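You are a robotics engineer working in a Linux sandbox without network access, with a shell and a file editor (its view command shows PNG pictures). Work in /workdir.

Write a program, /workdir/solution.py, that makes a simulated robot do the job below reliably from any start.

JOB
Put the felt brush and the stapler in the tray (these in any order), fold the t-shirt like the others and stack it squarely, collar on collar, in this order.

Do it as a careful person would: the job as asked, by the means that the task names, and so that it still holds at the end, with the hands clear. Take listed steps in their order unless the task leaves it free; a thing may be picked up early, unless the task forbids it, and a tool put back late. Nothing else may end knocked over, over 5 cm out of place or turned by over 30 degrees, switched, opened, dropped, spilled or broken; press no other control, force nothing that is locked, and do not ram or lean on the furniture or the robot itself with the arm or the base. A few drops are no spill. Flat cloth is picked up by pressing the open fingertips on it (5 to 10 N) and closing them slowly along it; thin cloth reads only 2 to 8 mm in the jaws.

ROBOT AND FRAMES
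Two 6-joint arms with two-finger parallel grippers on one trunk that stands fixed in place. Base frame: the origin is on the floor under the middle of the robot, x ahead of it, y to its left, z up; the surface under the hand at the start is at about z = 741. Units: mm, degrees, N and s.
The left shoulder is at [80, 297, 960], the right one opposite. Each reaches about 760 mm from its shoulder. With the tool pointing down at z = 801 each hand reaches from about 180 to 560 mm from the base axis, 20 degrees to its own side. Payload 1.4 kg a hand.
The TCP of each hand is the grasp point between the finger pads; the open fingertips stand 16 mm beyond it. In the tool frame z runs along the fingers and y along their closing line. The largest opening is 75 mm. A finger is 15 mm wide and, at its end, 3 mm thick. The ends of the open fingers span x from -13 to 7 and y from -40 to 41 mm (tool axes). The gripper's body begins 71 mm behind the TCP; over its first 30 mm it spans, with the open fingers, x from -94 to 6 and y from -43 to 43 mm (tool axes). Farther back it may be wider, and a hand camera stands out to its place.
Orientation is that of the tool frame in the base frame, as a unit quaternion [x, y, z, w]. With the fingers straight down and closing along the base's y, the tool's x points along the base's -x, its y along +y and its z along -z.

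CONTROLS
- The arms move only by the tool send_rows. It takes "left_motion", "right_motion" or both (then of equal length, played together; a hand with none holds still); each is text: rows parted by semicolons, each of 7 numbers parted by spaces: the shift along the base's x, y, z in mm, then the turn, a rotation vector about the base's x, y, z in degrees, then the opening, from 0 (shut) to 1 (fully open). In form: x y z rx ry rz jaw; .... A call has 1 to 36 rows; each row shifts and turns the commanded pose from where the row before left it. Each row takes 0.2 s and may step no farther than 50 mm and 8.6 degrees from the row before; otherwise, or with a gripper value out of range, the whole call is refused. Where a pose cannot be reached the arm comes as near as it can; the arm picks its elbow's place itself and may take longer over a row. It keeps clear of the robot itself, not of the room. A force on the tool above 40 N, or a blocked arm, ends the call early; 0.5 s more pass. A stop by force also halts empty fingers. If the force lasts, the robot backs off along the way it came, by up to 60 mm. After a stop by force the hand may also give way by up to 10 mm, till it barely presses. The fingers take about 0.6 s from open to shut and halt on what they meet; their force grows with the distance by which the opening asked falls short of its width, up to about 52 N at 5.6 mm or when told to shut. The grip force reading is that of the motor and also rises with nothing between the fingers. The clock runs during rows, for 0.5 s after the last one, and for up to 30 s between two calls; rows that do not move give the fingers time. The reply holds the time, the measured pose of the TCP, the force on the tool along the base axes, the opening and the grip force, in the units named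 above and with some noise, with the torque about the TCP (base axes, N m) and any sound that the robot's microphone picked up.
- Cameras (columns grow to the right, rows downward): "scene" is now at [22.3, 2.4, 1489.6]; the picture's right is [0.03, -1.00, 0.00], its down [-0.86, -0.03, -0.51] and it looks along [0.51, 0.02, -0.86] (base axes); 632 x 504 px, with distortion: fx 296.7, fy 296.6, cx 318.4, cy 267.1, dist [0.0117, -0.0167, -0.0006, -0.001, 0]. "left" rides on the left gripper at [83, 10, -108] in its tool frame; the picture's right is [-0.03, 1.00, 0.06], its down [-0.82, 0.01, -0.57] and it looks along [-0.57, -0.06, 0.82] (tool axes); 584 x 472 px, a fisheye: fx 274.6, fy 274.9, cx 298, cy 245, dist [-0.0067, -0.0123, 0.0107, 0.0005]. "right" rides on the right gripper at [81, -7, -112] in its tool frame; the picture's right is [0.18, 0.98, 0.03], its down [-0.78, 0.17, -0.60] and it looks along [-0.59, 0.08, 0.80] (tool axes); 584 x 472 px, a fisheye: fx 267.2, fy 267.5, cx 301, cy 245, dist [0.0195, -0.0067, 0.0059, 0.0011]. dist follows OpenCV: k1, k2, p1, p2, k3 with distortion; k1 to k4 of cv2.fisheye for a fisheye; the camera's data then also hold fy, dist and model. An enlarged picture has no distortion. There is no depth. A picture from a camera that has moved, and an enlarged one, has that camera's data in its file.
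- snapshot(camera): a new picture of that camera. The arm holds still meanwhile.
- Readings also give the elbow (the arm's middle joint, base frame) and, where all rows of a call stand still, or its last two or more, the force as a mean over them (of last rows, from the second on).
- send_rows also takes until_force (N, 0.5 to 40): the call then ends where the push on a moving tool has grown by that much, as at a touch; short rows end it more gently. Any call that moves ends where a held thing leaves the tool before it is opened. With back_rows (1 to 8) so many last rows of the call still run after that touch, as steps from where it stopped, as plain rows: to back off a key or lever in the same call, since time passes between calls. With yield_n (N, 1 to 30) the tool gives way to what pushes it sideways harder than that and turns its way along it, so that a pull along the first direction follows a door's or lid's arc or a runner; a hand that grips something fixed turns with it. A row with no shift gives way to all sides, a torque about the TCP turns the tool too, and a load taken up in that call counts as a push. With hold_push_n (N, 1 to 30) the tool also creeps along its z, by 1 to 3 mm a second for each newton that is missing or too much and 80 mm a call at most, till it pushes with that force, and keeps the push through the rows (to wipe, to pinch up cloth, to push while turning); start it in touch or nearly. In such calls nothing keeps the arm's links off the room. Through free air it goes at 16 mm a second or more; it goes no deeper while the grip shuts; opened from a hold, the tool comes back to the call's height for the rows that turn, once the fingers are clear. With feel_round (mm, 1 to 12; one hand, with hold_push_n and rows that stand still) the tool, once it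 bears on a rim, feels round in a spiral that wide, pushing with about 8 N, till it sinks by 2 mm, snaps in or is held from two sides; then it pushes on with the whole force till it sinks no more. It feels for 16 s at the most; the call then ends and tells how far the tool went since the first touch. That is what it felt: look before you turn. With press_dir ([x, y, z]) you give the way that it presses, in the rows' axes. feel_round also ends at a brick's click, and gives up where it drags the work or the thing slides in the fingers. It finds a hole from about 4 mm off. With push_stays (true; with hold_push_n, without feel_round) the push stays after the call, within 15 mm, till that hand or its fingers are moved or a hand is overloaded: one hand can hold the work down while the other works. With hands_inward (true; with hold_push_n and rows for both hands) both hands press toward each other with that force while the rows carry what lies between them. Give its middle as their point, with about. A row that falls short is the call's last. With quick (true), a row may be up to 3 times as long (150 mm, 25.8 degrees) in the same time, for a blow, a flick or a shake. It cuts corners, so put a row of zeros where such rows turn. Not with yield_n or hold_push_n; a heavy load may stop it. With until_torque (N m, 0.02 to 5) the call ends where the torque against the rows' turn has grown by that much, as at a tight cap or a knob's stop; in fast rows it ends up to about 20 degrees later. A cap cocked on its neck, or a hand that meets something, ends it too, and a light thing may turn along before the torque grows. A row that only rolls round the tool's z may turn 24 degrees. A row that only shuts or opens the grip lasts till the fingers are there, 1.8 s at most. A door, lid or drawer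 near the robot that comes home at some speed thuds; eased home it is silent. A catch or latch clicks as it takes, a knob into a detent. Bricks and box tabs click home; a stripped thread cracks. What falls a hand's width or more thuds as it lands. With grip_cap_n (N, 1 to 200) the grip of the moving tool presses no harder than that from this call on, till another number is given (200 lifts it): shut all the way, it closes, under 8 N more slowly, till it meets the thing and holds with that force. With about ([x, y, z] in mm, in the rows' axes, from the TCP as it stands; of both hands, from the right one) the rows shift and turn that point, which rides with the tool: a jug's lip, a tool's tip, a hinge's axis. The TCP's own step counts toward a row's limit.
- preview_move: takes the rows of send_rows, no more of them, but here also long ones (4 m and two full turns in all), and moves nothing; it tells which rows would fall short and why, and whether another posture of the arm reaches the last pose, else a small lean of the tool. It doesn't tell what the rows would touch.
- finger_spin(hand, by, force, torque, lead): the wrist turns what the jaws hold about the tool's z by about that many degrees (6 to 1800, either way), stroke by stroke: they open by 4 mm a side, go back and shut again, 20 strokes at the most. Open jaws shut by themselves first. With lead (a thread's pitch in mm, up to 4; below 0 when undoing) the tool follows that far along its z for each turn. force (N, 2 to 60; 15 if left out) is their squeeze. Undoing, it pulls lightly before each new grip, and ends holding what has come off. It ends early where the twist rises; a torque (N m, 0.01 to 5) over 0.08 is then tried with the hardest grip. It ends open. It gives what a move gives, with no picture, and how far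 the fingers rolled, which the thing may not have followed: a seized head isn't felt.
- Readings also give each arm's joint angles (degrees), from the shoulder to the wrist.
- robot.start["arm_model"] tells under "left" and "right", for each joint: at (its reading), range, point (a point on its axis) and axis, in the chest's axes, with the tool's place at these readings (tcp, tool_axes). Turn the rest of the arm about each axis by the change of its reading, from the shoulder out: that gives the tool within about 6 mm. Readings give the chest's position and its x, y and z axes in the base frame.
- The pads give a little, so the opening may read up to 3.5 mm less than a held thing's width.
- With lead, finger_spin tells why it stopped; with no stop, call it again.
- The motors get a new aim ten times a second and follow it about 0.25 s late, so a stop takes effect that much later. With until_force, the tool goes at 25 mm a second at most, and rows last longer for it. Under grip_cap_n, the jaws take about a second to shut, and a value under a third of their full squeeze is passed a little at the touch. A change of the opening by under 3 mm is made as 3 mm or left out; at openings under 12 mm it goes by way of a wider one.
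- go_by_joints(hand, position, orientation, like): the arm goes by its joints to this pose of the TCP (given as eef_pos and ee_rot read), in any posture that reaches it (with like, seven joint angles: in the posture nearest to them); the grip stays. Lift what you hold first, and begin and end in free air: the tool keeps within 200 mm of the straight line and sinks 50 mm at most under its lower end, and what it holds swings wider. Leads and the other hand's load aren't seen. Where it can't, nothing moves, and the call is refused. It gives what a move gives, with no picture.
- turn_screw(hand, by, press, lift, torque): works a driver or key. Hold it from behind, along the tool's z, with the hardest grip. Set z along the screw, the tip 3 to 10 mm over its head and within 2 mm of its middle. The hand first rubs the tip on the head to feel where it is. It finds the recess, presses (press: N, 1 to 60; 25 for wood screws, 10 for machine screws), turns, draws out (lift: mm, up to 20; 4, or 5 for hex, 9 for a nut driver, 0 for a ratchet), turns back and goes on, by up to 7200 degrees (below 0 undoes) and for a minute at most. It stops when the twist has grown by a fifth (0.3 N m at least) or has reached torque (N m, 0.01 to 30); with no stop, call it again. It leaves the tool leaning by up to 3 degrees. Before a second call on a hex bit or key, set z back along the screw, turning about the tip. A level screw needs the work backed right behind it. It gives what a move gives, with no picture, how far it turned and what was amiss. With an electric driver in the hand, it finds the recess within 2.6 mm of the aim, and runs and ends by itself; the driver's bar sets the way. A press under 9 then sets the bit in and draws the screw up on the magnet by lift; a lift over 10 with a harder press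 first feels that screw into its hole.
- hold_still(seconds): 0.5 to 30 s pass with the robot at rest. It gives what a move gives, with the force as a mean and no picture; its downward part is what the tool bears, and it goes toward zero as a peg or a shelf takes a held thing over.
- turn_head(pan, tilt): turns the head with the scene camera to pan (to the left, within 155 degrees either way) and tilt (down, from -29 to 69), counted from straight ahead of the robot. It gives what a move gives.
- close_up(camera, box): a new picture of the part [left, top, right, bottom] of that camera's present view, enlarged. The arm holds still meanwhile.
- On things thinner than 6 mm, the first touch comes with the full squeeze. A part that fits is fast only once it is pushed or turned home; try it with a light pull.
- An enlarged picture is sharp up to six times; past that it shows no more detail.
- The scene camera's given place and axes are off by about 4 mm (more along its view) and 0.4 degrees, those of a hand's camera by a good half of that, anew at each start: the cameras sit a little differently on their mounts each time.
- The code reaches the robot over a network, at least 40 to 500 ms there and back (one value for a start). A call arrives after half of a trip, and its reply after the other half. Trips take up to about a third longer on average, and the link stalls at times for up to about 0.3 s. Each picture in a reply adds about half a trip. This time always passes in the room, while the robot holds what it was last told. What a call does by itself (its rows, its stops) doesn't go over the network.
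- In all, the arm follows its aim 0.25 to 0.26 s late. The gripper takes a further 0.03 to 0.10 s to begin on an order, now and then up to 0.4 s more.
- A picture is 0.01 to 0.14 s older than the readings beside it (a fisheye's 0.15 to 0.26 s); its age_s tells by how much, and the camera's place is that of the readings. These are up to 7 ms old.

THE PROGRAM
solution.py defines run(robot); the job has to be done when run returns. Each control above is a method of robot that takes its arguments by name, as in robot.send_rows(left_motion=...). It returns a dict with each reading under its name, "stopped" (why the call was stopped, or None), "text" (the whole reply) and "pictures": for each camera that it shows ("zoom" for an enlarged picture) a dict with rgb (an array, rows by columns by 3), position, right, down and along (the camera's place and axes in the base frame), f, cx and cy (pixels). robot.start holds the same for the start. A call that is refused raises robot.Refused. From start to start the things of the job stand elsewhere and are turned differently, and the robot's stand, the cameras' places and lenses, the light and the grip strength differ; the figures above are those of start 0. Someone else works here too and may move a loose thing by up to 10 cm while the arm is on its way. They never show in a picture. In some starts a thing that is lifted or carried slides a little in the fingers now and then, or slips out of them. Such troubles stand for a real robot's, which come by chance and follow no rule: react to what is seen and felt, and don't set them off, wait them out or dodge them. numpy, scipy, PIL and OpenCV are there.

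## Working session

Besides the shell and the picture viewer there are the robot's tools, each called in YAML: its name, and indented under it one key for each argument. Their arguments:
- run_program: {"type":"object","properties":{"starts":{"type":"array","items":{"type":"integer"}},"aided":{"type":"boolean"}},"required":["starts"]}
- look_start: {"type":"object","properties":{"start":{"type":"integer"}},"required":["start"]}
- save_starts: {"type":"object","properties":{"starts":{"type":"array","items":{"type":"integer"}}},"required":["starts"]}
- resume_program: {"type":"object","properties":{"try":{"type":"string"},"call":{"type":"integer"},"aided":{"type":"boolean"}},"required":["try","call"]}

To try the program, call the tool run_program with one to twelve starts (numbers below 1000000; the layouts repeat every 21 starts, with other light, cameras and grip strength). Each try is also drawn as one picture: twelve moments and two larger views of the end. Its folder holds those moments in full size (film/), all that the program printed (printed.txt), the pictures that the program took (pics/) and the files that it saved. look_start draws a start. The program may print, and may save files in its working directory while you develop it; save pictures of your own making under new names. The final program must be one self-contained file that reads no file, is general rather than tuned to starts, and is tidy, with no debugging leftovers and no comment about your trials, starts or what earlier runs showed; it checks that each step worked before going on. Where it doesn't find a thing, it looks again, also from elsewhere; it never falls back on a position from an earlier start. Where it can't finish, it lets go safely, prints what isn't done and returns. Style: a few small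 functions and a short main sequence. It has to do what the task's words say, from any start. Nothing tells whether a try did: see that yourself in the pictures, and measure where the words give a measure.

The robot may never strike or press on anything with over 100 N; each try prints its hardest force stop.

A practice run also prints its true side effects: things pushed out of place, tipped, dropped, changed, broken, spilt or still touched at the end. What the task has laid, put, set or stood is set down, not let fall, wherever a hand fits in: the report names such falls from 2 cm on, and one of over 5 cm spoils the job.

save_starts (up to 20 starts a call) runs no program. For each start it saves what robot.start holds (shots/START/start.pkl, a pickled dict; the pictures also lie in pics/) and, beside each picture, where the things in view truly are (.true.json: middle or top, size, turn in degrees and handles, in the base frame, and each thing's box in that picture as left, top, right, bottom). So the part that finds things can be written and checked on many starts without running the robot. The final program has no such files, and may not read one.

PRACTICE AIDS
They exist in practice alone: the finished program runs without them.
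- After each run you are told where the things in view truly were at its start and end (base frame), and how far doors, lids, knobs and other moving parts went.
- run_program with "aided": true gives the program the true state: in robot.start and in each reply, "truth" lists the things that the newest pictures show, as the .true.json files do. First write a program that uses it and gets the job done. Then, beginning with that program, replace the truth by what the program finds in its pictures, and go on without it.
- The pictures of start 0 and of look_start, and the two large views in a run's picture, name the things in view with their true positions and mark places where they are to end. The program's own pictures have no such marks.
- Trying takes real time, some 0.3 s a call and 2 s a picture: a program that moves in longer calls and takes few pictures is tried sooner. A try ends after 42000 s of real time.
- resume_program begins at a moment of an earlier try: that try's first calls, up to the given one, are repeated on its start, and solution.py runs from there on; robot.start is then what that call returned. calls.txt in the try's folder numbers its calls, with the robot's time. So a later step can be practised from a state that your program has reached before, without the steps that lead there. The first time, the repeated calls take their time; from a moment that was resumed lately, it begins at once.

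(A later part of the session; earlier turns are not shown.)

```bash
cd /workdir && ls && wc -l src/* dev/* && cat src/1_arms.py
```

```text
dev
pics
runs
shots
solution.py
src
start0
tmp
  203 src/1_arms.py
  272 src/2_see.py
   84 src/3_things.py
   83 src/4_pile.py
  114 src/5_shirt.py
  140 dev/arms.py
   19 dev/dbg.py
   49 dev/e1.py
   80 dev/e2.py
  103 dev/e3.py
   92 dev/e4.py
   71 dev/exp.py
   25 dev/fake.py
   72 dev/see.py
 1407 total
"""Put the brush and the stapler in the tray, fold the t-shirt and stack it on its pile.

The shirt lies face up, so every fold goes underneath: it is lifted along the fold line and laid
down again. The last fold takes both hands and is made on the pile, which is therefore slid into
their common reach and afterwards back to its place.
"""
from collections import namedtuple

import cv2
import numpy as np
from scipy import ndimage, optimize
from scipy.spatial.transform import Rotation as Rot


class Stuck(Exception):
    """A step cannot be finished."""


# ---------------------------------------------------------------- geometry
UP = np.array([0.0, 0.0, 1.0])


def wrap(angle, period=360.0):
    return (angle + period / 2) % period - period / 2


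def heading(v):
    return np.degrees(np.arctan2(v[..., 1], v[..., 0]))


def toward(angle):
    return np.stack([np.cos(np.radians(angle)), np.sin(np.radians(angle))], -1)


def norm(v):
    return np.linalg.norm(v, axis=-1)


def columns(*values):
    return np.stack(np.broadcast_arrays(*values), -1).astype(float)


def combinations(*ranges):
    return columns(*np.meshgrid(*ranges, indexing="ij")).reshape(-1, len(ranges))


def at(xy, z):
    return columns(np.asarray(xy)[..., 0], np.asarray(xy)[..., 1], z)


def placed(pose, u, v):
    """The point u ahead and v to the left of a pose (x, y, heading) on the table."""
    return pose[..., :2] + columns(u) * toward(pose[..., 2]) + columns(v) * toward(pose[..., 2] + 90)


def local(pose, points):
    d = points[..., :2] - pose[:2]
    return d @ toward(pose[2]), d @ toward(pose[2] + 90)


class Box(namedtuple("Box", "pose length width top")):
    def corners(self):
        return placed(self.pose, np.array([1, 1, -1, -1]) * self.length / 2, np.array([1, -1, -1, 1]) * self.width / 2)

    def gap(self, points):
        u, v = local(self.pose, points)
        return np.max([abs(u) - self.length / 2, abs(v) - self.width / 2, points[..., 2] - self.top], 0)


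# ---------------------------------------------------------------- arms
SIDE = {"left": 1, "right": -1}
BASE = {hand: np.array([60.0, 300.0 * side]) for hand, side in SIDE.items()}
PLATE = Box(np.array([40.0, 0, 0]), 220, 810, 895)
FULL = 75.0


def tool(yaw, lean=0.0, roll=0.0):
    """Fingers down and closing across the heading yaw; their tips lean that way and roll to its left."""
    return Rot.from_euler("yxz", columns(180.0 - np.asarray(lean), roll, yaw), degrees=True)


def hand_points(tip, rot, points):
    return tip[..., None, :] + (np.asarray(points) - [0, 0, 16]) @ np.swapaxes(rot.as_matrix(), -1, -2)


def hand_gap(tip, rot, opening, boxes):
    """Least room between the boxes and the fingers, the gripper's body or its camera."""
    edges = [(7, 3, 16), (-13, 3, 16), (7, 11, 0), (-29, 11, 0), (7, 19, -16), (-45, 19, -16), (7, 36, -48), (-92, 36, -42)]
    parts = np.array([(x, side * (opening / 2 + y), z, 0) for x, flare, z in edges for y in (0, flare) for side in (1, -1)]
                     + [(7, 0, -55, 0), (83, 0, -108, 24), (-44, 0, -120, 45)])
    points = hand_points(tip, rot, parts[:, :3])
    return np.min([box.gap(points) - parts[:, 3] for box in boxes], (0, -1))


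def joint_margin(hand, tip, rot):
    """Degrees left to the nearest joint limit with the fingertips at this pose; below zero out of reach."""
    x, y, z = np.moveaxis(rot.as_matrix(), -1, 0)
    wrist = tip - 182.4 * z - 44.0 * x - at(BASE[hand], 960)
    out = at(toward(heading(wrist)), 0)
    pitch = np.arctan2((z * out).sum(-1), -z[..., 2])
    normal = columns(np.cos(pitch)) * out + columns(np.sin(pitch)) * UP
    r, h = norm(wrist[..., :2]) - 20.0 - 74.0 * np.sin(pitch), wrist[..., 2] + 74.0 * np.cos(pitch)
    bend = np.arccos(np.clip((r * r + h * h - 264.0 ** 2 - 252.2 ** 2) / (2 * 264.0 * 252.2), -1, 1))
    shoulder = np.arctan2(r, h) - np.arctan2(252.2 * np.sin(bend), 264.0 + 252.2 * np.cos(bend))
    shoulder, elbow, pitch, swing, roll = np.degrees([
        shoulder, bend + 0.24, pitch, np.arcsin(np.cross(out, z)[..., 2].clip(-1, 1)),
        np.arctan2((y * normal).sum(-1), -(x * normal).sum(-1))])
    return np.min([118 - shoulder, 175 - elbow, elbow - 30, 88 - abs(180 - pitch - shoulder - elbow),
                   88 - abs(swing), 118 - abs(roll)], 0)


def reaches(hand, tip, rot, margin=7.0):
    return (joint_margin(hand, tip, rot) > margin) & (hand_gap(tip, rot, 20, [PLATE]) > 8 + margin)


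def leaned(hand, tip, rot):
    """The orientation nearest to rot, leaning out or in, with which the fingertips get to their place."""
    angles = np.array(sorted(np.arange(-69, 91, 1.5), key=abs))
    axis = at(toward(heading(tip[:2] - BASE[hand]) - 90), 0)
    trials = Rot.from_rotvec(np.outer(angles, axis), degrees=True) * rot
    return trials[int(np.argmax(reaches(hand, tip, trials, 4.0)))]


class Arms:
    """Both arms: their latest readings and their moves. Places are those of the fingertips."""

    def __init__(self, robot):
        self.robot, self.state = robot, dict(robot.start)
        self.opening = {hand: FULL for hand in SIDE}

    def rot(self, hand):
        return Rot.from_quat(self.state[hand + "_ee_rot"])

    def tip(self, hand):
        return self.state[hand + "_eef_pos"] + self.rot(hand).apply([0, 0, 16])

    def width(self, hand):
        return self.state[hand + "_width"]

    def send(self, steps, **options):
        """Play each hand's steps (shift and turn); tells whether all of them were made."""
        for first in range(0, len(next(iter(steps.values()))), 36):
            rows = {hand + "_motion": ";".join(" ".join("%.3f" % v for v in [*step, self.opening[hand] / FULL])
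                                               for step in steps[hand][first:first + 36]) for hand in steps}
            self.state.update(self.robot.send_rows(**rows, **options))
            if self.state["stopped"] or "short by" in self.state["text"]:
                return False
        return True

    def move(self, paths, step=30.0):
        """From free air, pass each hand's equally many (place, orientation) pairs together."""
        now = {hand: (self.tip(hand), self.rot(hand)) for hand in paths}
        steps = {hand: [] for hand in paths}
        for goals in zip(*paths.values()):
            legs = {hand: (p - now[hand][0], (leaned(hand, p, r) * now[hand][1].inv()).as_rotvec())
                    for hand, (p, r) in zip(paths, goals)}
            count = int(max(max(norm(shift) / step, norm(turn) / 0.11) for shift, turn in legs.values())) + 1
            for hand, (shift, turn) in legs.items():
                p, r = now[hand]
                for part in np.arange(1, count + 1) / count:
                    wanted = leaned(hand, p + shift * part, Rot.from_rotvec(turn * part) * r)
                    change = (wanted * now[hand][1].inv()).as_rotvec(degrees=True)
                    change *= 8.5 / max(norm(change), 8.5)
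                    now[hand] = p + shift * part, Rot.from_rotvec(change, degrees=True) * now[hand][1]
                    steps[hand].append([*shift / count, *change])
        return self.send(steps)

    def shift(self, shifts, count=3):
        """A plain shift, also out of a touch, where the command lies beyond the readings."""
        return self.send({hand: [[*np.divide(d, count), 0, 0, 0]] * count for hand, d in shifts.items()})

    def grip(self, hands, opening, count=1, **options):
        self.opening.update({hand: min(opening, FULL) for hand in hands})
        return self.send({hand: [[0] * 6] * count for hand in hands}, **options)

    def press(self, hands, force):
        """Creep down till the fingertips rest on what is below."""
        for _ in range(8):
            before = {hand: self.tip(hand)[2] for hand in hands}
            self.send({hand: [[0] * 6] * 3 for hand in hands}, hold_push_n=force, press_dir=[0, 0, -1])
            if all(before[hand] - self.tip(hand)[2] < 2 and self.state[hand + "_force"][2] > 0.6 * force for hand in hands):
                return
        raise Stuck("the fingers found nothing to press on")

    def travel(self, goals, opening):
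        """Take empty hands to their (place, orientation), passing high above the table."""
        paths = {}
        for hand, (p, r) in goals.items():
            self.opening[hand] = opening
            middle = (self.tip(hand) + p)[:2] / 2 - BASE[hand]
            paths[hand] = [(at(self.tip(hand), max(self.tip(hand)[2], 880)), self.rot(hand)),
                           (at(BASE[hand] + max(norm(middle), 280) * toward(heading(middle)), 925), tool(heading(middle))),
                           (at(p, max(p[2], 870)), r), (p, r)]
        return self.move(paths, 45)

    def park(self, hands=("right", "left")):
        """Take the hands out of the camera's view."""
        goals = {hand: (np.array([170.0, 560 * SIDE[hand], 945]), tool(60 * SIDE[hand])) for hand in hands}
        for group in [hands] + [[hand] for hand in hands] * 2:
            away = {hand: goals[hand] for hand in group if norm(self.tip(hand) - goals[hand][0]) > 40}
            if away:
                self.travel(away, 45)
```

```bash
cd /workdir && cat src/2_see.py
```

```text
# ---------------------------------------------------------------- pictures
CELL = 2.0
GRID = columns(*np.meshgrid(np.arange(960, 90, -CELL), np.arange(830, -680, -CELL), indexing="ij"))


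def project(cam, points):
    d = points - cam["position"]
    x, y, z = d @ cam["right"], d @ cam["down"], d @ cam["along"]
    k = cam.get("dist")
    if cam.get("model") == "fisheye":
        angle = np.arctan2(np.hypot(x, y), z)
        scale = angle * np.polyval([*k[::-1], 1], angle ** 2) / (np.hypot(x, y) + 1e-9)
    else:
        scale = (1 if k is None else np.polyval([k[4], k[1], k[0], 1], (x * x + y * y) / z ** 2)) / z
    return columns(cam["cx"] + cam["f"] * x * scale, cam["cy"] + cam.get("fy", cam["f"]) * y * scale)


def top_view(cam, z):
    """The picture as seen from straight above on GRID, true for what lies at height z."""
    uv = project(cam, at(GRID, z)).astype(np.float32)
    return cv2.remap(cv2.GaussianBlur(np.float32(cam["rgb"]), (0, 0), 0.7), uv[..., 0], uv[..., 1], cv2.INTER_LINEAR) + 2


def cast(cam, points, z):
    """Where points show in the top view for height z."""
    eye = np.array(cam["position"])
    return eye[:2] + (points[:, :2] - eye[:2]) * (z - eye[2]) / (points[:, 2:] - eye[2])


def lookup(image, points):
    cells = np.round((GRID[0, 0] - points[..., :2]) / CELL).astype(int).clip(0, np.array(GRID.shape[:2]) - 1)
    return image[cells[..., 0], cells[..., 1]]


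def drawn(polygon, convex=True):
    cells = np.round((GRID[0, 0] - polygon)[:, ::-1] / CELL).astype(np.int32)
    return cv2.fillPoly(np.zeros(GRID.shape[:2], np.uint8), [cv2.convexHull(cells) if convex else cells], 1) > 0


def distance(mask):
    return cv2.distanceTransform(np.uint8(~mask), cv2.DIST_L2, 5).clip(0, 1000) * CELL


def grown(mask, mm):
    return distance(mask) <= mm if mm > 0 else distance(~mask) > -mm


def blobs(mask, least, most=np.inf):
    """The connected parts of a mask whose area (mm2) is in this range, largest first."""
    count, labels, stats, _ = cv2.connectedComponentsWithStats(np.uint8(mask))
    return [labels == i for i in sorted(range(1, count), key=lambda i: -stats[i, 4]) if least <= stats[i, 4] * CELL ** 2 <= most]


def table_colour(view):
    middle = view[(abs(GRID - [480, 100]) < [290, 480]).all(-1) & (view.sum(-1) > 20)]
    return np.median(middle[middle[:, 2] >= np.percentile(middle[:, 2], 75)], 0)


def cloth_mask(view, table):
    """Where the blue-green cloth is, with its print filled in."""
    soft = cv2.GaussianBlur(view, (0, 0), 1.0) / table
    teal, light = np.log((0.7 * soft[..., 1] + 0.3 * soft[..., 2]) / soft[..., 0]), (view / table).mean(-1)
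    level = max(np.percentile(teal[light > 0.08], 98), 0.3)
    core = grown(grown((teal > 0.55 * level) & (light > 0.05) & (light < 0.75), -4), 4)
    mask = core | (grown(core, 5) & (light < 0.65) & (teal > 0.3 * level))
    return ndimage.binary_fill_holes(grown(grown(mask, 3), -3))


def warm_mask(view, table, least):
    """Where something brown or red is."""
    soft = cv2.GaussianBlur(view, (0, 0), 0.8) / table + 0.04
    return grown(grown(np.log(soft[..., 0] / soft[..., 1:].min(-1)) > least, -4), 4)


def block(u, v, z, bevel=0.0):
    """The corners of a block that spans these ranges, with its upright edges cut off."""
    inward = np.array([bevel, -bevel])
    return np.vstack([combinations(u + inward, v, z), combinations(u, v + inward, z)])


def fit_solid(cam, z, parts, angles, give):
    """Misfit, pose and stretch (length, width) of a solid on the table, from its convex parts' (mask, points)."""
    ways = toward(np.arange(0, 360, 10)).T
    seen = [(GRID[mask] @ ways).max(0) for mask, _ in parts]

    def misfit(x):
        shown = [cast(cam, at(placed(x, p[:, 0] * x[3], p[:, 1] * x[4]), z + p[:, 2]), z) for _, p in parts]
        clear = [(PLATE.gap(at(cast(cam, at(s, z), PLATE.top), 0)) > 6)[(s @ ways).argmax(0)] for s in shown]
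        excess = [(s @ ways).max(0) - reach for s, reach in zip(shown, seen)]
        return np.hstack([np.where(c, e, np.minimum(e, 0)) for c, e in zip(clear, excess)] + [(x[3:] - 1) / give])

    fits = [optimize.least_squares(misfit, [*GRID[parts[0][0]].mean(0), angle, 1, 1], loss="soft_l1", f_scale=2.0,
                                   x_scale=[1, 1, 1, 0.01, 0.01], max_nfev=30) for angle in angles]
    best = min(fits, key=lambda fit: fit.cost)
    return best.cost, best.x[:3], best.x[3:]


def long_axis(mask):
    return heading(np.linalg.eigh(np.cov(GRID[mask].T))[1][:, 1])


# ---------------------------------------------------------------- the things
TRAY = block([-108, 108], [-72, 72], [0, 28], 2)
BRUSH = block([-60, 60], [-19, 19], [16, 33], 4)
STAPLER_BASE = block([-75, 75], [-19, 19], [0, 7], 7)
STAPLER_ARM = block([-62, 75], [-16, 16], [31, 46], 6) @ [[1, 0, 0.12], [0, 1, 0], [0, 0, 1]]
PACKET = (244.0, 215.0)
PILE_TOP = 42.0
PILE = np.vstack([block([-120, 120], [-107, 107], [27, 36], 14), block([-110, 130], [-102, 112], [6, 15], 14)])
STACK = np.vstack([PILE, block([-120, 120], [-107, 107], [46, 60], 14)])
SHIRT = np.array([(0, 182), (292, 184), (277, 219), (386, 275), (452, 167), (500, 58), (484, 0)], float)
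SHIRT = np.vstack([SHIRT, SHIRT[-2::-1] * [1, -1]])
PRINT = (338.5, 81.0, 134.0)


def find_tray(cam, z, table):
    warm = ndimage.binary_fill_holes(warm_mask(top_view(cam, z), table, 0.16))
    for core in blobs(grown(warm, -42), 3000, 20000):
        if (abs(GRID[core].mean(0) - [420, -50]) < [260, 520]).all():
            outline = cv2.boxPoints(cv2.minAreaRect(np.float32(GRID[grown(core, 45)])))
            _, pose, size = fit_solid(cam, z, [(warm & drawn(outline), TRAY)], [long_axis(core)], 0.03)
            return Box(at(pose, wrap(pose[2], 180)), 216 * size[0], 144 * size[1], z + 30)
    return None


def loose_things(cam, z, table, tray):
    """Masks of the small brown or red things outside the tray, the reddest last."""
    view = top_view(cam, z)
    in_tray = drawn(cast(cam, np.vstack([at(tray.corners(), z), at(tray.corners(), z + 45)]), z))
    found = [mask for mask in blobs(warm_mask(view, table, 0.35) & ~grown(in_tray, 2), 2200, 12000)
             if (abs(GRID[mask].mean(0) - [520, 80]) < [370, 650]).all()]
    return sorted(found, key=lambda mask: np.median(view[mask][:, 0] / view[mask][:, 1]) * mask.sum() ** 0.5)


def coloured_part(view, table, rough):
    colour = np.median(view[grown(rough, -4)], 0) / table + 0.04
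    parts = blobs(warm_mask(view, table, 0.55 * np.log(colour[0] / colour[1:].min())) & grown(rough, 8), 1500)
    return parts[0] if parts else rough


def fit_brush(cam, z, table, rough):
    mask = coloured_part(top_view(cam, z), table, rough)
    _, pose, size = fit_solid(cam, z, [(mask, BRUSH)], [long_axis(mask)], 0.03)
    return Box(pose, 120 * size[0], 39, z + 35)


def fit_stapler(cam, z, table, rough):
    """The stapler, standing or lying on either side."""
    view = top_view(cam, z)
    arm = coloured_part(view, table, rough)
    black = grown(grown(((view / table).max(-1) < 0.36) & ~cloth_mask(view, table), -2), 2)
    whole = arm | (black & grown(arm, 50))
    fits = []
    for tilt in (0, 1, -1):
        turn, lift = Rot.from_euler("x", 90 * tilt, degrees=True), [0, 26 * tilt, 19 * abs(tilt)]
        parts = [(arm, turn.apply(STAPLER_ARM) + lift), (whole, turn.apply(np.vstack([STAPLER_ARM, STAPLER_BASE])) + lift)]
        cost, pose, size = fit_solid(cam, z, parts, long_axis(arm) + np.array([0, 180]), 0.02)
        fits.append((cost * (2 if tilt else 1), Box(pose, 150 * size[0], 54 if tilt else 38, z + (38 if tilt else 54))))
    return min(fits, key=lambda fit: fit[0])[1]


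def find_shirt(cam, z, table):
    """Pose of the middle of the hem of the spread shirt; turned-over parts do not disturb the fit."""
    masks = blobs(cloth_mask(top_view(cam, z + 4), table), 120000)
    if not masks or not grown(masks[0], -125).any():
        return None
    off = np.minimum(distance(masks[0]) + distance(~masks[0]), 12)
    u, v = np.vstack([np.linspace(a, b, int(norm(b - a) / 12), endpoint=False) for a, b in zip(SHIRT, np.roll(SHIRT, 1, 0))]).T
    middle = at(GRID[grown(masks[0], -125)].mean(0), 0)
    for span in (np.array([70, 50, 24]), np.array([6, 6, 2.4])):
        trials = middle + span * combinations(*[np.linspace(-1, 1, 21)] * 3)
        misfit = lookup(off, placed(trials[:, None], u - 250, v)).mean(1)
        middle = trials[misfit.argmin()]
    return at(placed(middle, -250, 0), middle[2]) if misfit.min() < 8 else None


def find_pile(cam, z, table, shirt, angle, solid=PILE):
    """Pose of the pile's top shirt; shirt masks the loose one, and angle is the pile's rough heading."""
    masks = blobs(grown(grown(cloth_mask(top_view(cam, z), table) & ~shirt, -10), 10), 35000)
    return fit_solid(cam, z, [(masks[0], solid)], angle + np.array([-20, 20]), 0.002)[1] if masks else None


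def find_print(cam, z, table, rough):
    """Pose of the middle of the print on the shirt's chest."""
    view = top_view(cam, z)
    near = grown(cloth_mask(view, table), -14) & (norm(GRID - rough[:2]) < 140)
    red = cv2.GaussianBlur(view[..., 0], (0, 0), 0.7)[near]
    if len(red) < 3000:
        return None
    middle, size, angle = cv2.minAreaRect(np.float32(GRID[near][red >= np.percentile(red, [50, 99.3]).mean()]))
    return at(middle, rough[2] + wrap(angle - rough[2], 90)) if norm(np.sort(size) - PRINT[1:]) < 25 else None


def find_fingertips(cam, z, table, tip, rot):
    """Where the shut fingertips that stand on the bare table are in the picture."""
    way = toward(heading(tip[:2] - cast(cam, (tip - rot.apply([0, 0, 40]))[None], z)[0]))
    dark = blobs(((top_view(cam, z) / table).mean(-1) < 0.55) & (norm(GRID - tip[:2]) < 36), 150)
    if not dark:
        return None
    points = GRID[dark[0]]
    return project(cam, at(points[points @ way > (points @ way).max() - 5].mean(0), z))


def corrected(cam, error):
    axes = np.array([cam["right"], cam["down"], cam["along"]])
    right, down, along = Rot.from_rotvec(error[3:], degrees=True).as_matrix() @ axes
    return dict(cam, position=cam["position"] + error[:3] @ axes, right=right, down=down, along=along)


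class Scene:
    """The scene camera. A view is a picture together with the table's height and colour."""

    def __init__(self, robot):
        self.robot, self.z, self.error, self.head = robot, 741.0, np.zeros(6), None

    def look(self, head=(0, 62)):
        if head != self.head:
            self.head = head
            self.robot.turn_head(pan=head[0], tilt=head[1])
        self.cam = corrected(self.robot.snapshot(camera="scene")["pictures"]["scene"], self.error)
        self.table = table_colour(top_view(self.cam, self.z))
        return self.cam, self.z, self.table

    def close_up(self, middle, radius):
        uv = project(self.cam, at(middle[:2] + radius * toward(np.arange(0, 360, 45)), self.z + 20))
        uv = uv.clip(0, np.array(self.cam["rgb"].shape[1::-1]) - 1)
        reply = self.robot.close_up(camera="scene", box=[int(v) for v in (*uv.min(0), *uv.max(0))])
        return corrected(reply["pictures"]["zoom"], self.error), self.z, self.table

    def find(self, name, finder):
        for head in ((0, 62), (12, 56), (-12, 66)):
            found = finder(self.look(head))
            if found is not None:
                return found
        raise Stuck("cannot make out " + name)

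    def boxes(self, *things):
        return [Box(np.zeros(3), 4000, 4000, self.z), *things]


def find_layout(view):
    tray, hem = find_tray(*view), find_shirt(*view)
    pile = None if hem is None else find_pile(*view, grown(drawn(placed(hem, *SHIRT.T), convex=False), 10), 0)
    return None if tray is None or pile is None else (tray, hem, Box(pile, *PACKET, view[1] + PILE_TOP + 3))


def touch_table(arms, scene):
    """Feel the table's height, and correct the camera's data by where it sees the fingertips."""
    tray, hem, pile = scene.find("the tray, the shirt and its pile", find_layout)
    bare = distance((top_view(scene.cam, scene.z) / scene.table).min(-1) < 0.68)
    bare *= (GRID[..., 0] > 290) & (GRID[..., 1] > tray.pose[1]) & (GRID[..., 1] < pile.pose[1])
    heights, sightings = [], []
    for hand, side in SIDE.items():
        room = bare * (norm(GRID - BASE[hand]) < 460) * (side * local(hem, GRID)[1] > 0)
        spot = GRID[np.unravel_index(room.argmax(), room.shape)]
        arms.travel({hand: (at(spot, scene.z + 18), tool(0, 0, -22 * side))}, 0)
        arms.press([hand], 3)
        tip, view = arms.tip(hand), scene.close_up(spot, 110)
        heights.append(tip[2] - 1.5)
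        pixel = find_fingertips(view[0], heights[-1], view[2], tip, arms.rot(hand))
        if pixel is not None:
            sightings.append((view[0], tip, pixel))
        arms.shift({hand: 70 * UP})
        arms.park([hand])

    def misfit(error):
        return np.hstack([(project(corrected(cam, error), tip) - pixel) * norm(tip - cam["position"]) / cam["f"] / 3.0
                          for cam, tip, pixel in sightings] + [error / [4, 4, 6, 0.4, 0.4, 0.4]])

    scene.z, scene.error = np.mean(heights), optimize.least_squares(misfit, scene.error).x
```

```bash
cd /workdir && cat src/3_things.py src/4_pile.py src/5_shirt.py
```

```text
# ---------------------------------------------------------------- brush and stapler
def plan_grasp(hand, thing, goal, rise, boxes):
    """The best pair of hand poses that take the thing and set it down at the pose goal, higher by rise."""
    u, depth, flip, skew, lean, roll = combinations(
        np.linspace(-1, 1, 9) * (thing.length / 2 - 20), [6, 12, 18], [0, 180], np.arange(-32, 33, 8),
        np.arange(-15, 61, 5), np.arange(-24, 25, 8)).T
    take, put = tool(thing.pose[2] + flip + skew, lean, roll), tool(goal[2], lean)
    start = at(placed(thing.pose, np.where(flip, -u, u), 0), thing.top - 11) + take.apply(columns(0, 0, depth))
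    end = at(placed(goal, u, 0), thing.top - 11 + rise) + put.apply(columns(0, 0, depth))
    play, room = hand_gap(start, take, FULL, [thing]), hand_gap(start, take, FULL, boxes)
    usable = (play > 5) & (room > 2) & reaches(hand, start, take) & reaches(hand, end, put)
    cost = 0.5 * abs(u) - 1.5 * depth + 0.6 * abs(skew) + 0.2 * abs(lean) + abs(roll) - 2 * play - 2 * np.minimum(room, 6)
    best = int(np.argmin(np.where(usable, cost, np.inf)))
    return (hand, (start[best], take[best]), (end[best], put[best])) if usable.any() else None


def flat_spot(cam, z, table):
    """The smoothest place that both hands reach."""
    shade = np.log(cv2.GaussianBlur(top_view(cam, z)[..., 1] / table[1], (0, 0), 1.5))
    creases = cv2.blur(np.hypot(*np.gradient(shade)) ** 2, (50, 90))
    allowed = (abs(GRID - [370, 0]) < [35, 120]).all(-1)
    return GRID[allowed][creases[allowed].argmin()]


def still_there(arms, hand, thing):
    view = top_view(arms.robot.snapshot(camera=hand)["pictures"][hand], thing.top - 8)
    warm = grown(warm_mask(view, table_colour(view), 0.35), 10)
    return lookup(warm, placed(thing.pose, np.linspace(-0.4, 0.4, 20) * thing.length, 0)).mean() > 0.65


def carry_thing(arms, thing, hand, take, put, look_again):
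    """Take the thing and carry it low to its goal; tells whether it was set down there."""
    (start, rot), (end, end_rot) = take, put
    ready = arms.travel({hand: (start + 25 * UP - rot.apply([0, 0, 45]), rot)}, FULL)
    if not ready or (look_again and not still_there(arms, hand, thing)):
        return False
    held = arms.move({hand: [(start, rot)]}, 14) and arms.tip(hand)[2] < start[2] + 10
    if held:
        arms.grip([hand], 0, 2)
        held = 22 < arms.width(hand) < 62 and arms.shift({hand: 44 * UP})
    done = False
    if held:
        swung = BASE[hand] + (0.75 * norm(start[:2] - BASE[hand]) + 0.25 * norm(end[:2] - BASE[hand])) * toward(
            heading((start + end)[:2] / 2 - BASE[hand]))
        middle = at(swung, start[2] + 46), Rot.concatenate([rot, end_rot]).mean()
        done = (arms.move({hand: [middle, (at(end, start[2] + 46), end_rot)]}, 28) and arms.move({hand: [(end, end_rot)]}, 10)
                and arms.tip(hand)[2] < end[2] + 10 and arms.width(hand) > 22)
        if not done and arms.width(hand) > 22:
            arms.shift({hand: 44 * UP})
            arms.move({hand: [middle, (start + 46 * UP, rot), (start + 4 * UP, rot)]}, 20)
    arms.grip([hand], max(arms.width(hand), thing.width) + 10, 2)
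    arms.shift({hand: 40 * UP - arms.rot(hand).apply([0, 0, 35])})
    return done


def put_in_tray(arms, scene, name, pile):
    """Bring a thing to its side of the tray; by way of the middle where the right hand cannot do it in one go."""
    fit, others, side = {"the brush": (fit_brush, 1, -1), "the stapler": (fit_stapler, 0, 1)}[name]
    delivered, last = False, None

    def locate(view):
        tray = find_tray(*view)
        masks = loose_things(*view, tray) if tray else []
        if len(masks) > others:
            rough = masks[-1 - others]
            return tray, fit(*scene.close_up(GRID[rough].mean(0), 140), rough), flat_spot(*view)
        return (tray, None, None) if tray and delivered else None

    for _ in range(9):
        tray, thing, middle = scene.find(name, locate)
        if thing is None:
            return
        aside = 26 if side > 0 else 41 - tray.width / 2
        slot = at(placed(tray.pose, (tray.length - thing.length) / 2 - 30, aside), tray.pose[2])
        routes = [("right", slot, 7)] + [(hand, at(middle, -turn * SIDE[hand]), 6) for hand in ("right", "left") for turn in (0, 20, 40)]
        plan = next(filter(None, (plan_grasp(hand, thing, goal, rise, scene.boxes(tray, pile)) for hand, goal, rise in routes)), None)
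        if plan is None:
            raise Stuck(name + " is out of reach")
        carry_thing(arms, thing, *plan, look_again=last is None or norm(thing.pose[:2] - last) > 10)
        delivered, last = tray.gap(at(plan[2][0], 0)) < 0, thing.pose[:2]
        arms.park()
    raise Stuck(name + " did not get into the tray")


# ---------------------------------------------------------------- sliding the pile
PUSH_STYLES = ((180, -22, 0), (180, -11, 20), (0, 43, 50), (180, 0, 60), (180, 12, 200))  # turn, lean, cost


def along_arc(start, end, part):
    """The pose part of the way from start to end at a steady rate of turning."""
    turn = (end - start)[..., 2] + 1e-6
    chord = (end - start)[..., :2]
    length = norm(chord) * np.sin(np.radians(turn * part / 2)) / np.sin(np.radians(turn / 2))
    return at(start[..., :2] + columns(length) * toward(heading(chord) + turn * (part - 1) / 2), start[..., 2] + turn * part)


def pusher(poses, contact, z, back=0.0):
    """The left hand's pose with its open fingertips against a side of the pile's lowest shirt."""
    normal, half, offset, turn, lean = np.moveaxis(contact, -1, 0)
    facing = at(placed(poses, 8, 4), poses[..., 2] + normal)
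    return at(placed(facing, -half - 7 - back, offset), z + 6 + 0.06 * abs(lean)), tool(facing[..., 2] + turn, lean)


def plan_pushes(start, end, z, keep_off):
    """Cost and contact of the single pushes between these poses.

    The pile follows the two fingertips as long as the line of the force passes between them
    and meets its side squarely enough for friction to hold.
    """
    start, end = np.broadcast_arrays(start, end)
    change = end - start
    way = heading(change) - (start + end)[:, 2] / 2
    slant = wrap(way, 90)
    normal, length = np.round(way - slant), norm(change[:, :2]) + 1e-6
    half = np.where(normal % 180, PACKET[1], PACKET[0]) / 2
    line = -(np.radians(change[:, 2]) / length * 100.0 ** 2 + half * np.sin(np.radians(slant))) / np.cos(np.radians(slant))
    offset = np.sign(line) * np.minimum(abs(line), sum(PACKET) / 2 - half - 62)
    cost, contact = np.full(len(start), np.inf), columns(normal, half, offset, 0, 0)
    steady = np.flatnonzero((abs(slant) < 27) & (abs(line - offset) < 24))
    if len(steady):
        poses = along_arc(start[steady], end[steady], np.linspace(0, 1, 5)[:, None])
        rim = placed(poses[:, :, None], *(combinations([-1, 0, 1], [-1, 0, 1]) * PACKET / 2).T)
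        clear = ~lookup(keep_off, rim[1:]).any((0, 2)) & (poses[..., 0] > np.minimum(poses[[0, -1], :, 0].min(0), 320) - 10).all(0)
        for turn, lean, extra in PUSH_STYLES[::-1]:
            trial = columns(normal, half, offset, turn, lean)[steady]
            fine = clear & np.all([reaches("left", *pusher(poses[i], trial, z, back)) for i, back in ((0, 28), (2, 0), (4, 0))], 0)
            contact[steady[fine]] = trial[fine]
            cost[steady[fine]] = (extra + 0.5 * length + 0.12 * slant ** 2 + 3 * abs(line - offset))[steady[fine]]
    return cost, contact


def plan_slide(start, goals, z, keep_off):
    """The poses through which one or two pushes take the pile to the handiest of the goals."""
    cost = plan_pushes(start, goals, z, keep_off)[0]
    routes = [(cost.min(), [goals[cost.argmin()]])]
    for goal in goals[::len(goals) // 6 + 1]:
        span = [*[30 + 0.7 * norm((goal - start)[:2]) + abs(goal[2] - start[2])] * 2, 0.75 * abs(goal[2] - start[2])]
        stops = (start + goal) / 2 + span * combinations(np.linspace(-1, 1, 31), np.linspace(-1, 1, 31), np.linspace(-1, 1, 13))
        stops = stops[(stops[:, 0] > min(start[0], goal[0], 320) - 10) & (stops[:, 1] < max(start[1], goal[1]) + 25)]
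        cost = plan_pushes(start, stops, z, keep_off)[0] + plan_pushes(stops, goal, z, keep_off)[0]
        routes.append((cost.min() + 100, [stops[cost.argmin()], goal]))
    cost, route = min(routes, key=lambda option: option[0])
    return route if cost < np.inf else []


def push_pile(arms, z, start, end, keep_off):
    contact = plan_pushes(start, end[None], z, keep_off)[1][0]
    tip, rot = pusher(start, contact, z, 28)
    if arms.travel({"left": (tip + 30 * UP, rot)}, FULL):
        arms.move({"left": [(tip, rot)] + [pusher(along_arc(start, end, part), contact, z) for part in np.linspace(0, 1, 7)]}, 16)
        arms.shift({"left": at(-22 * toward(end[2] + contact[0]), 10)}, 2)
    arms.park(["left"])


def slide_pile(arms, scene, pose, goals, locate, keep_off, slack):
    """Push the pile till it is within slack (mm) of one of the goals; gives its pose."""
    for _ in range(7):
        if norm((goals - pose) * [1, 1, 2]).min() < slack:
            break
        route = plan_slide(pose, goals, scene.z, keep_off)
        if not route:
            break
        push_pile(arms, scene.z, pose, route[0], keep_off)
        pose = scene.find("the pile", lambda view: locate(view, route[0][2]))
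    return pose


# ---------------------------------------------------------------- the shirt
SLANT = 65.0  # heading of shirt and pile for the last fold, at which the hands stand side by side
SIDE_FOLD = 102.0


def pinch(arms, z, spots, openings, least):
    """Press the open fingertips on the cloth at each hand's (place, orientation) and close them till all hold it."""
    if not arms.travel({hand: (at(xy, z + 32), rot) for hand, (xy, rot) in spots.items()}, openings[0]):
        raise Stuck("the hands do not get to the shirt")
    for opening in openings:
        arms.opening.update({hand: opening for hand in spots})
        arms.move({hand: [(at(xy, z + 28), rot), (at(xy, z), rot)] for hand, (xy, rot) in spots.items()}, 15)
        arms.press(spots, 7)
        arms.grip(spots, 0, hold_push_n=7, press_dir=[0, 0, -1])
        arms.shift({hand: 32 * UP for hand in spots}, 2)
        spots = {hand: spot for hand, spot in spots.items() if arms.width(hand) < least[hand]}
        if not spots:
            return
        arms.grip(spots, opening)
    raise Stuck("the fingers get no hold of the shirt")


def let_go(arms):
    arms.grip(SIDE, 21)
    arms.shift({hand: 45 * UP - arms.rot(hand).apply([0, 0, 30]) for hand in SIDE})
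    arms.park(["right"])
    arms.park(["left"])


def fold_in_half(arms, scene):
    """Lift the shirt across its middle and lay it down slanted, beside the tray, with its lower half underneath."""
    tray, hem, _ = scene.find("the tray, the shirt and its pile", find_layout)
    across = {hand: 158.0 * side for hand, side in SIDE.items()}
    start, end = at(placed(hem, 250, 0), hem[2]), np.array([400.0, -200.0, SLANT])
    end[1] += max(local(end, tray.corners())[0].max() + 22, 0) / np.sin(np.radians(SLANT))
    yaw = {hand: max(start[2] - 90, heading(placed(start, 0, v) - BASE[hand]) - 100) for hand, v in across.items()}
    pinch(arms, scene.z, {hand: (placed(start, 0, v), tool(yaw[hand])) for hand, v in across.items()}, (48, 60, 72, 72),
          {"left": 1.3, "right": 1.3})
    ahead = at(placed(end, 265, 0), SLANT)
    line = [(start + (ahead - start) * part, 275 - 15 * part, part) for part in np.linspace(0, 1, 6)]
    line += [(at(placed(end, 25, 0), SLANT), 40, 1), (end, 20, 1)]
    arms.move({hand: [(at(placed(pose, 0, v), scene.z + height), tool(yaw[hand] + (SLANT - 90 - yaw[hand]) * part))
                      for pose, height, part in line] for hand, v in across.items()})
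    let_go(arms)
    return at(placed(end, 70, 0), SLANT)


def find_half(scene, rough):
    """The print's pose on the halved shirt, the shirt's mask, and how far it extends below and above the print."""
    def locate(view):
        chest = find_print(scene.close_up(rough, 190)[0], scene.z + 14, scene.table, rough)
        if chest is None:
            return None
        u, v = local(chest, GRID)
        mask = blobs(cloth_mask(top_view(view[0], scene.z + 8), scene.table) & (abs(u - 45) < 150) & (abs(v) < 290), 0)[0]
        return chest, mask, np.percentile(u[mask & (abs(abs(v) - 80) < 30)], [0.5, 99.5])

    return scene.find("the halved shirt", locate)


def folding_places(half):
    """Poses of the pile beyond the halved shirt at which both hands can fold on it."""
    chest, _, (_, far) = half
    poses = combinations(np.arange(370, 461, 15), np.arange(210, 381, 15), np.arange(55, 81, 5))
    right, left = placed(poses, -100, 90) - BASE["left"], placed(poses, 80, 90) - BASE["left"]
    between_arms = (right[:, 0] * left[:, 1] - right[:, 1] * left[:, 0]) / norm(left)
    near_edge = np.min([local(chest, placed(poses, -PACKET[0] / 2, side * PACKET[1] / 2))[0] for side in (1, -1)], 0)
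    return poses[(between_arms > 118) & (near_edge > far + 30) & (placed(poses, -100, 90)[:, 0] > 268)
                 & (norm(placed(poses, -100, 90) - BASE["right"]) < 620) & (norm(placed(poses, -100, -140) - BASE["right"]) < 690)]


def fold_onto_pile(arms, scene, half, pile):
    """Lift the halved shirt along one side fold; lay its other side on the pile, and the rest back over it."""
    chest, _, (near, far) = half
    along, lean = {"right": near + 22, "left": 448 - PRINT[0]}, {"right": 27, "left": -12}
    pinch(arms, scene.z, {hand: (placed(chest, u, SIDE_FOLD), tool(chest[2], lean[hand])) for hand, u in along.items()},
          (44, 56, 68, 75), {"right": 2.5, "left": 3.3})
    goal = at(placed(pile, -(near + far) / 2, 0), pile[2])
    line = [(chest, 40, 110, 0), (chest, 30, 385, 15), (goal, 85, 385, 15), (goal, -140, 188, 0),
            (goal, -100, 195, 0), (goal, -45, 150, 8), (goal, 40, 70, 20), (goal, 88, 30, 20)]
    arms.move({hand: [(at(placed(pose, u - 2 * SIDE[hand], v), scene.z + PILE_TOP + height), tool(pose[2], lean[hand], -roll))
                      for pose, v, height, roll in line] for hand, u in along.items()}, 28)
    let_go(arms)


def fold_and_stack(arms, scene, home):
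    half = find_half(scene, fold_in_half(arms, scene))
    shirt = grown(half[1], 8)

    def locate_pile(view, angle):
        return find_pile(*view, shirt, angle)

    pile = scene.find("the pile", lambda view: locate_pile(view, home[2]))
    pile = slide_pile(arms, scene, pile, folding_places(half), locate_pile, shirt, 20)
    fold_onto_pile(arms, scene, half, pile)
    nothing = np.zeros_like(shirt)
    seen = scene.find("the pile", lambda view: find_pile(*view, nothing, pile[2], STACK))

    def locate_stack(view, angle):
        stack = find_pile(*view, nothing, angle, STACK)
        return None if stack is None else at(placed(stack, *local(seen, pile)), stack[2] + pile[2] - seen[2])

    slide_pile(arms, scene, pile, home + combinations([-4, 0, 4], [-4, 0, 4], [-2, 0, 2]), locate_stack, nothing, 7)


def run(robot):
    arms, scene = Arms(robot), Scene(robot)
    arms.park()
    touch_table(arms, scene)
    pile = scene.find("the tray, the shirt and its pile", find_layout)[2]
    put_in_tray(arms, scene, "the brush", pile)
    put_in_tray(arms, scene, "the stapler", pile)
    fold_and_stack(arms, scene, pile.pose)
```

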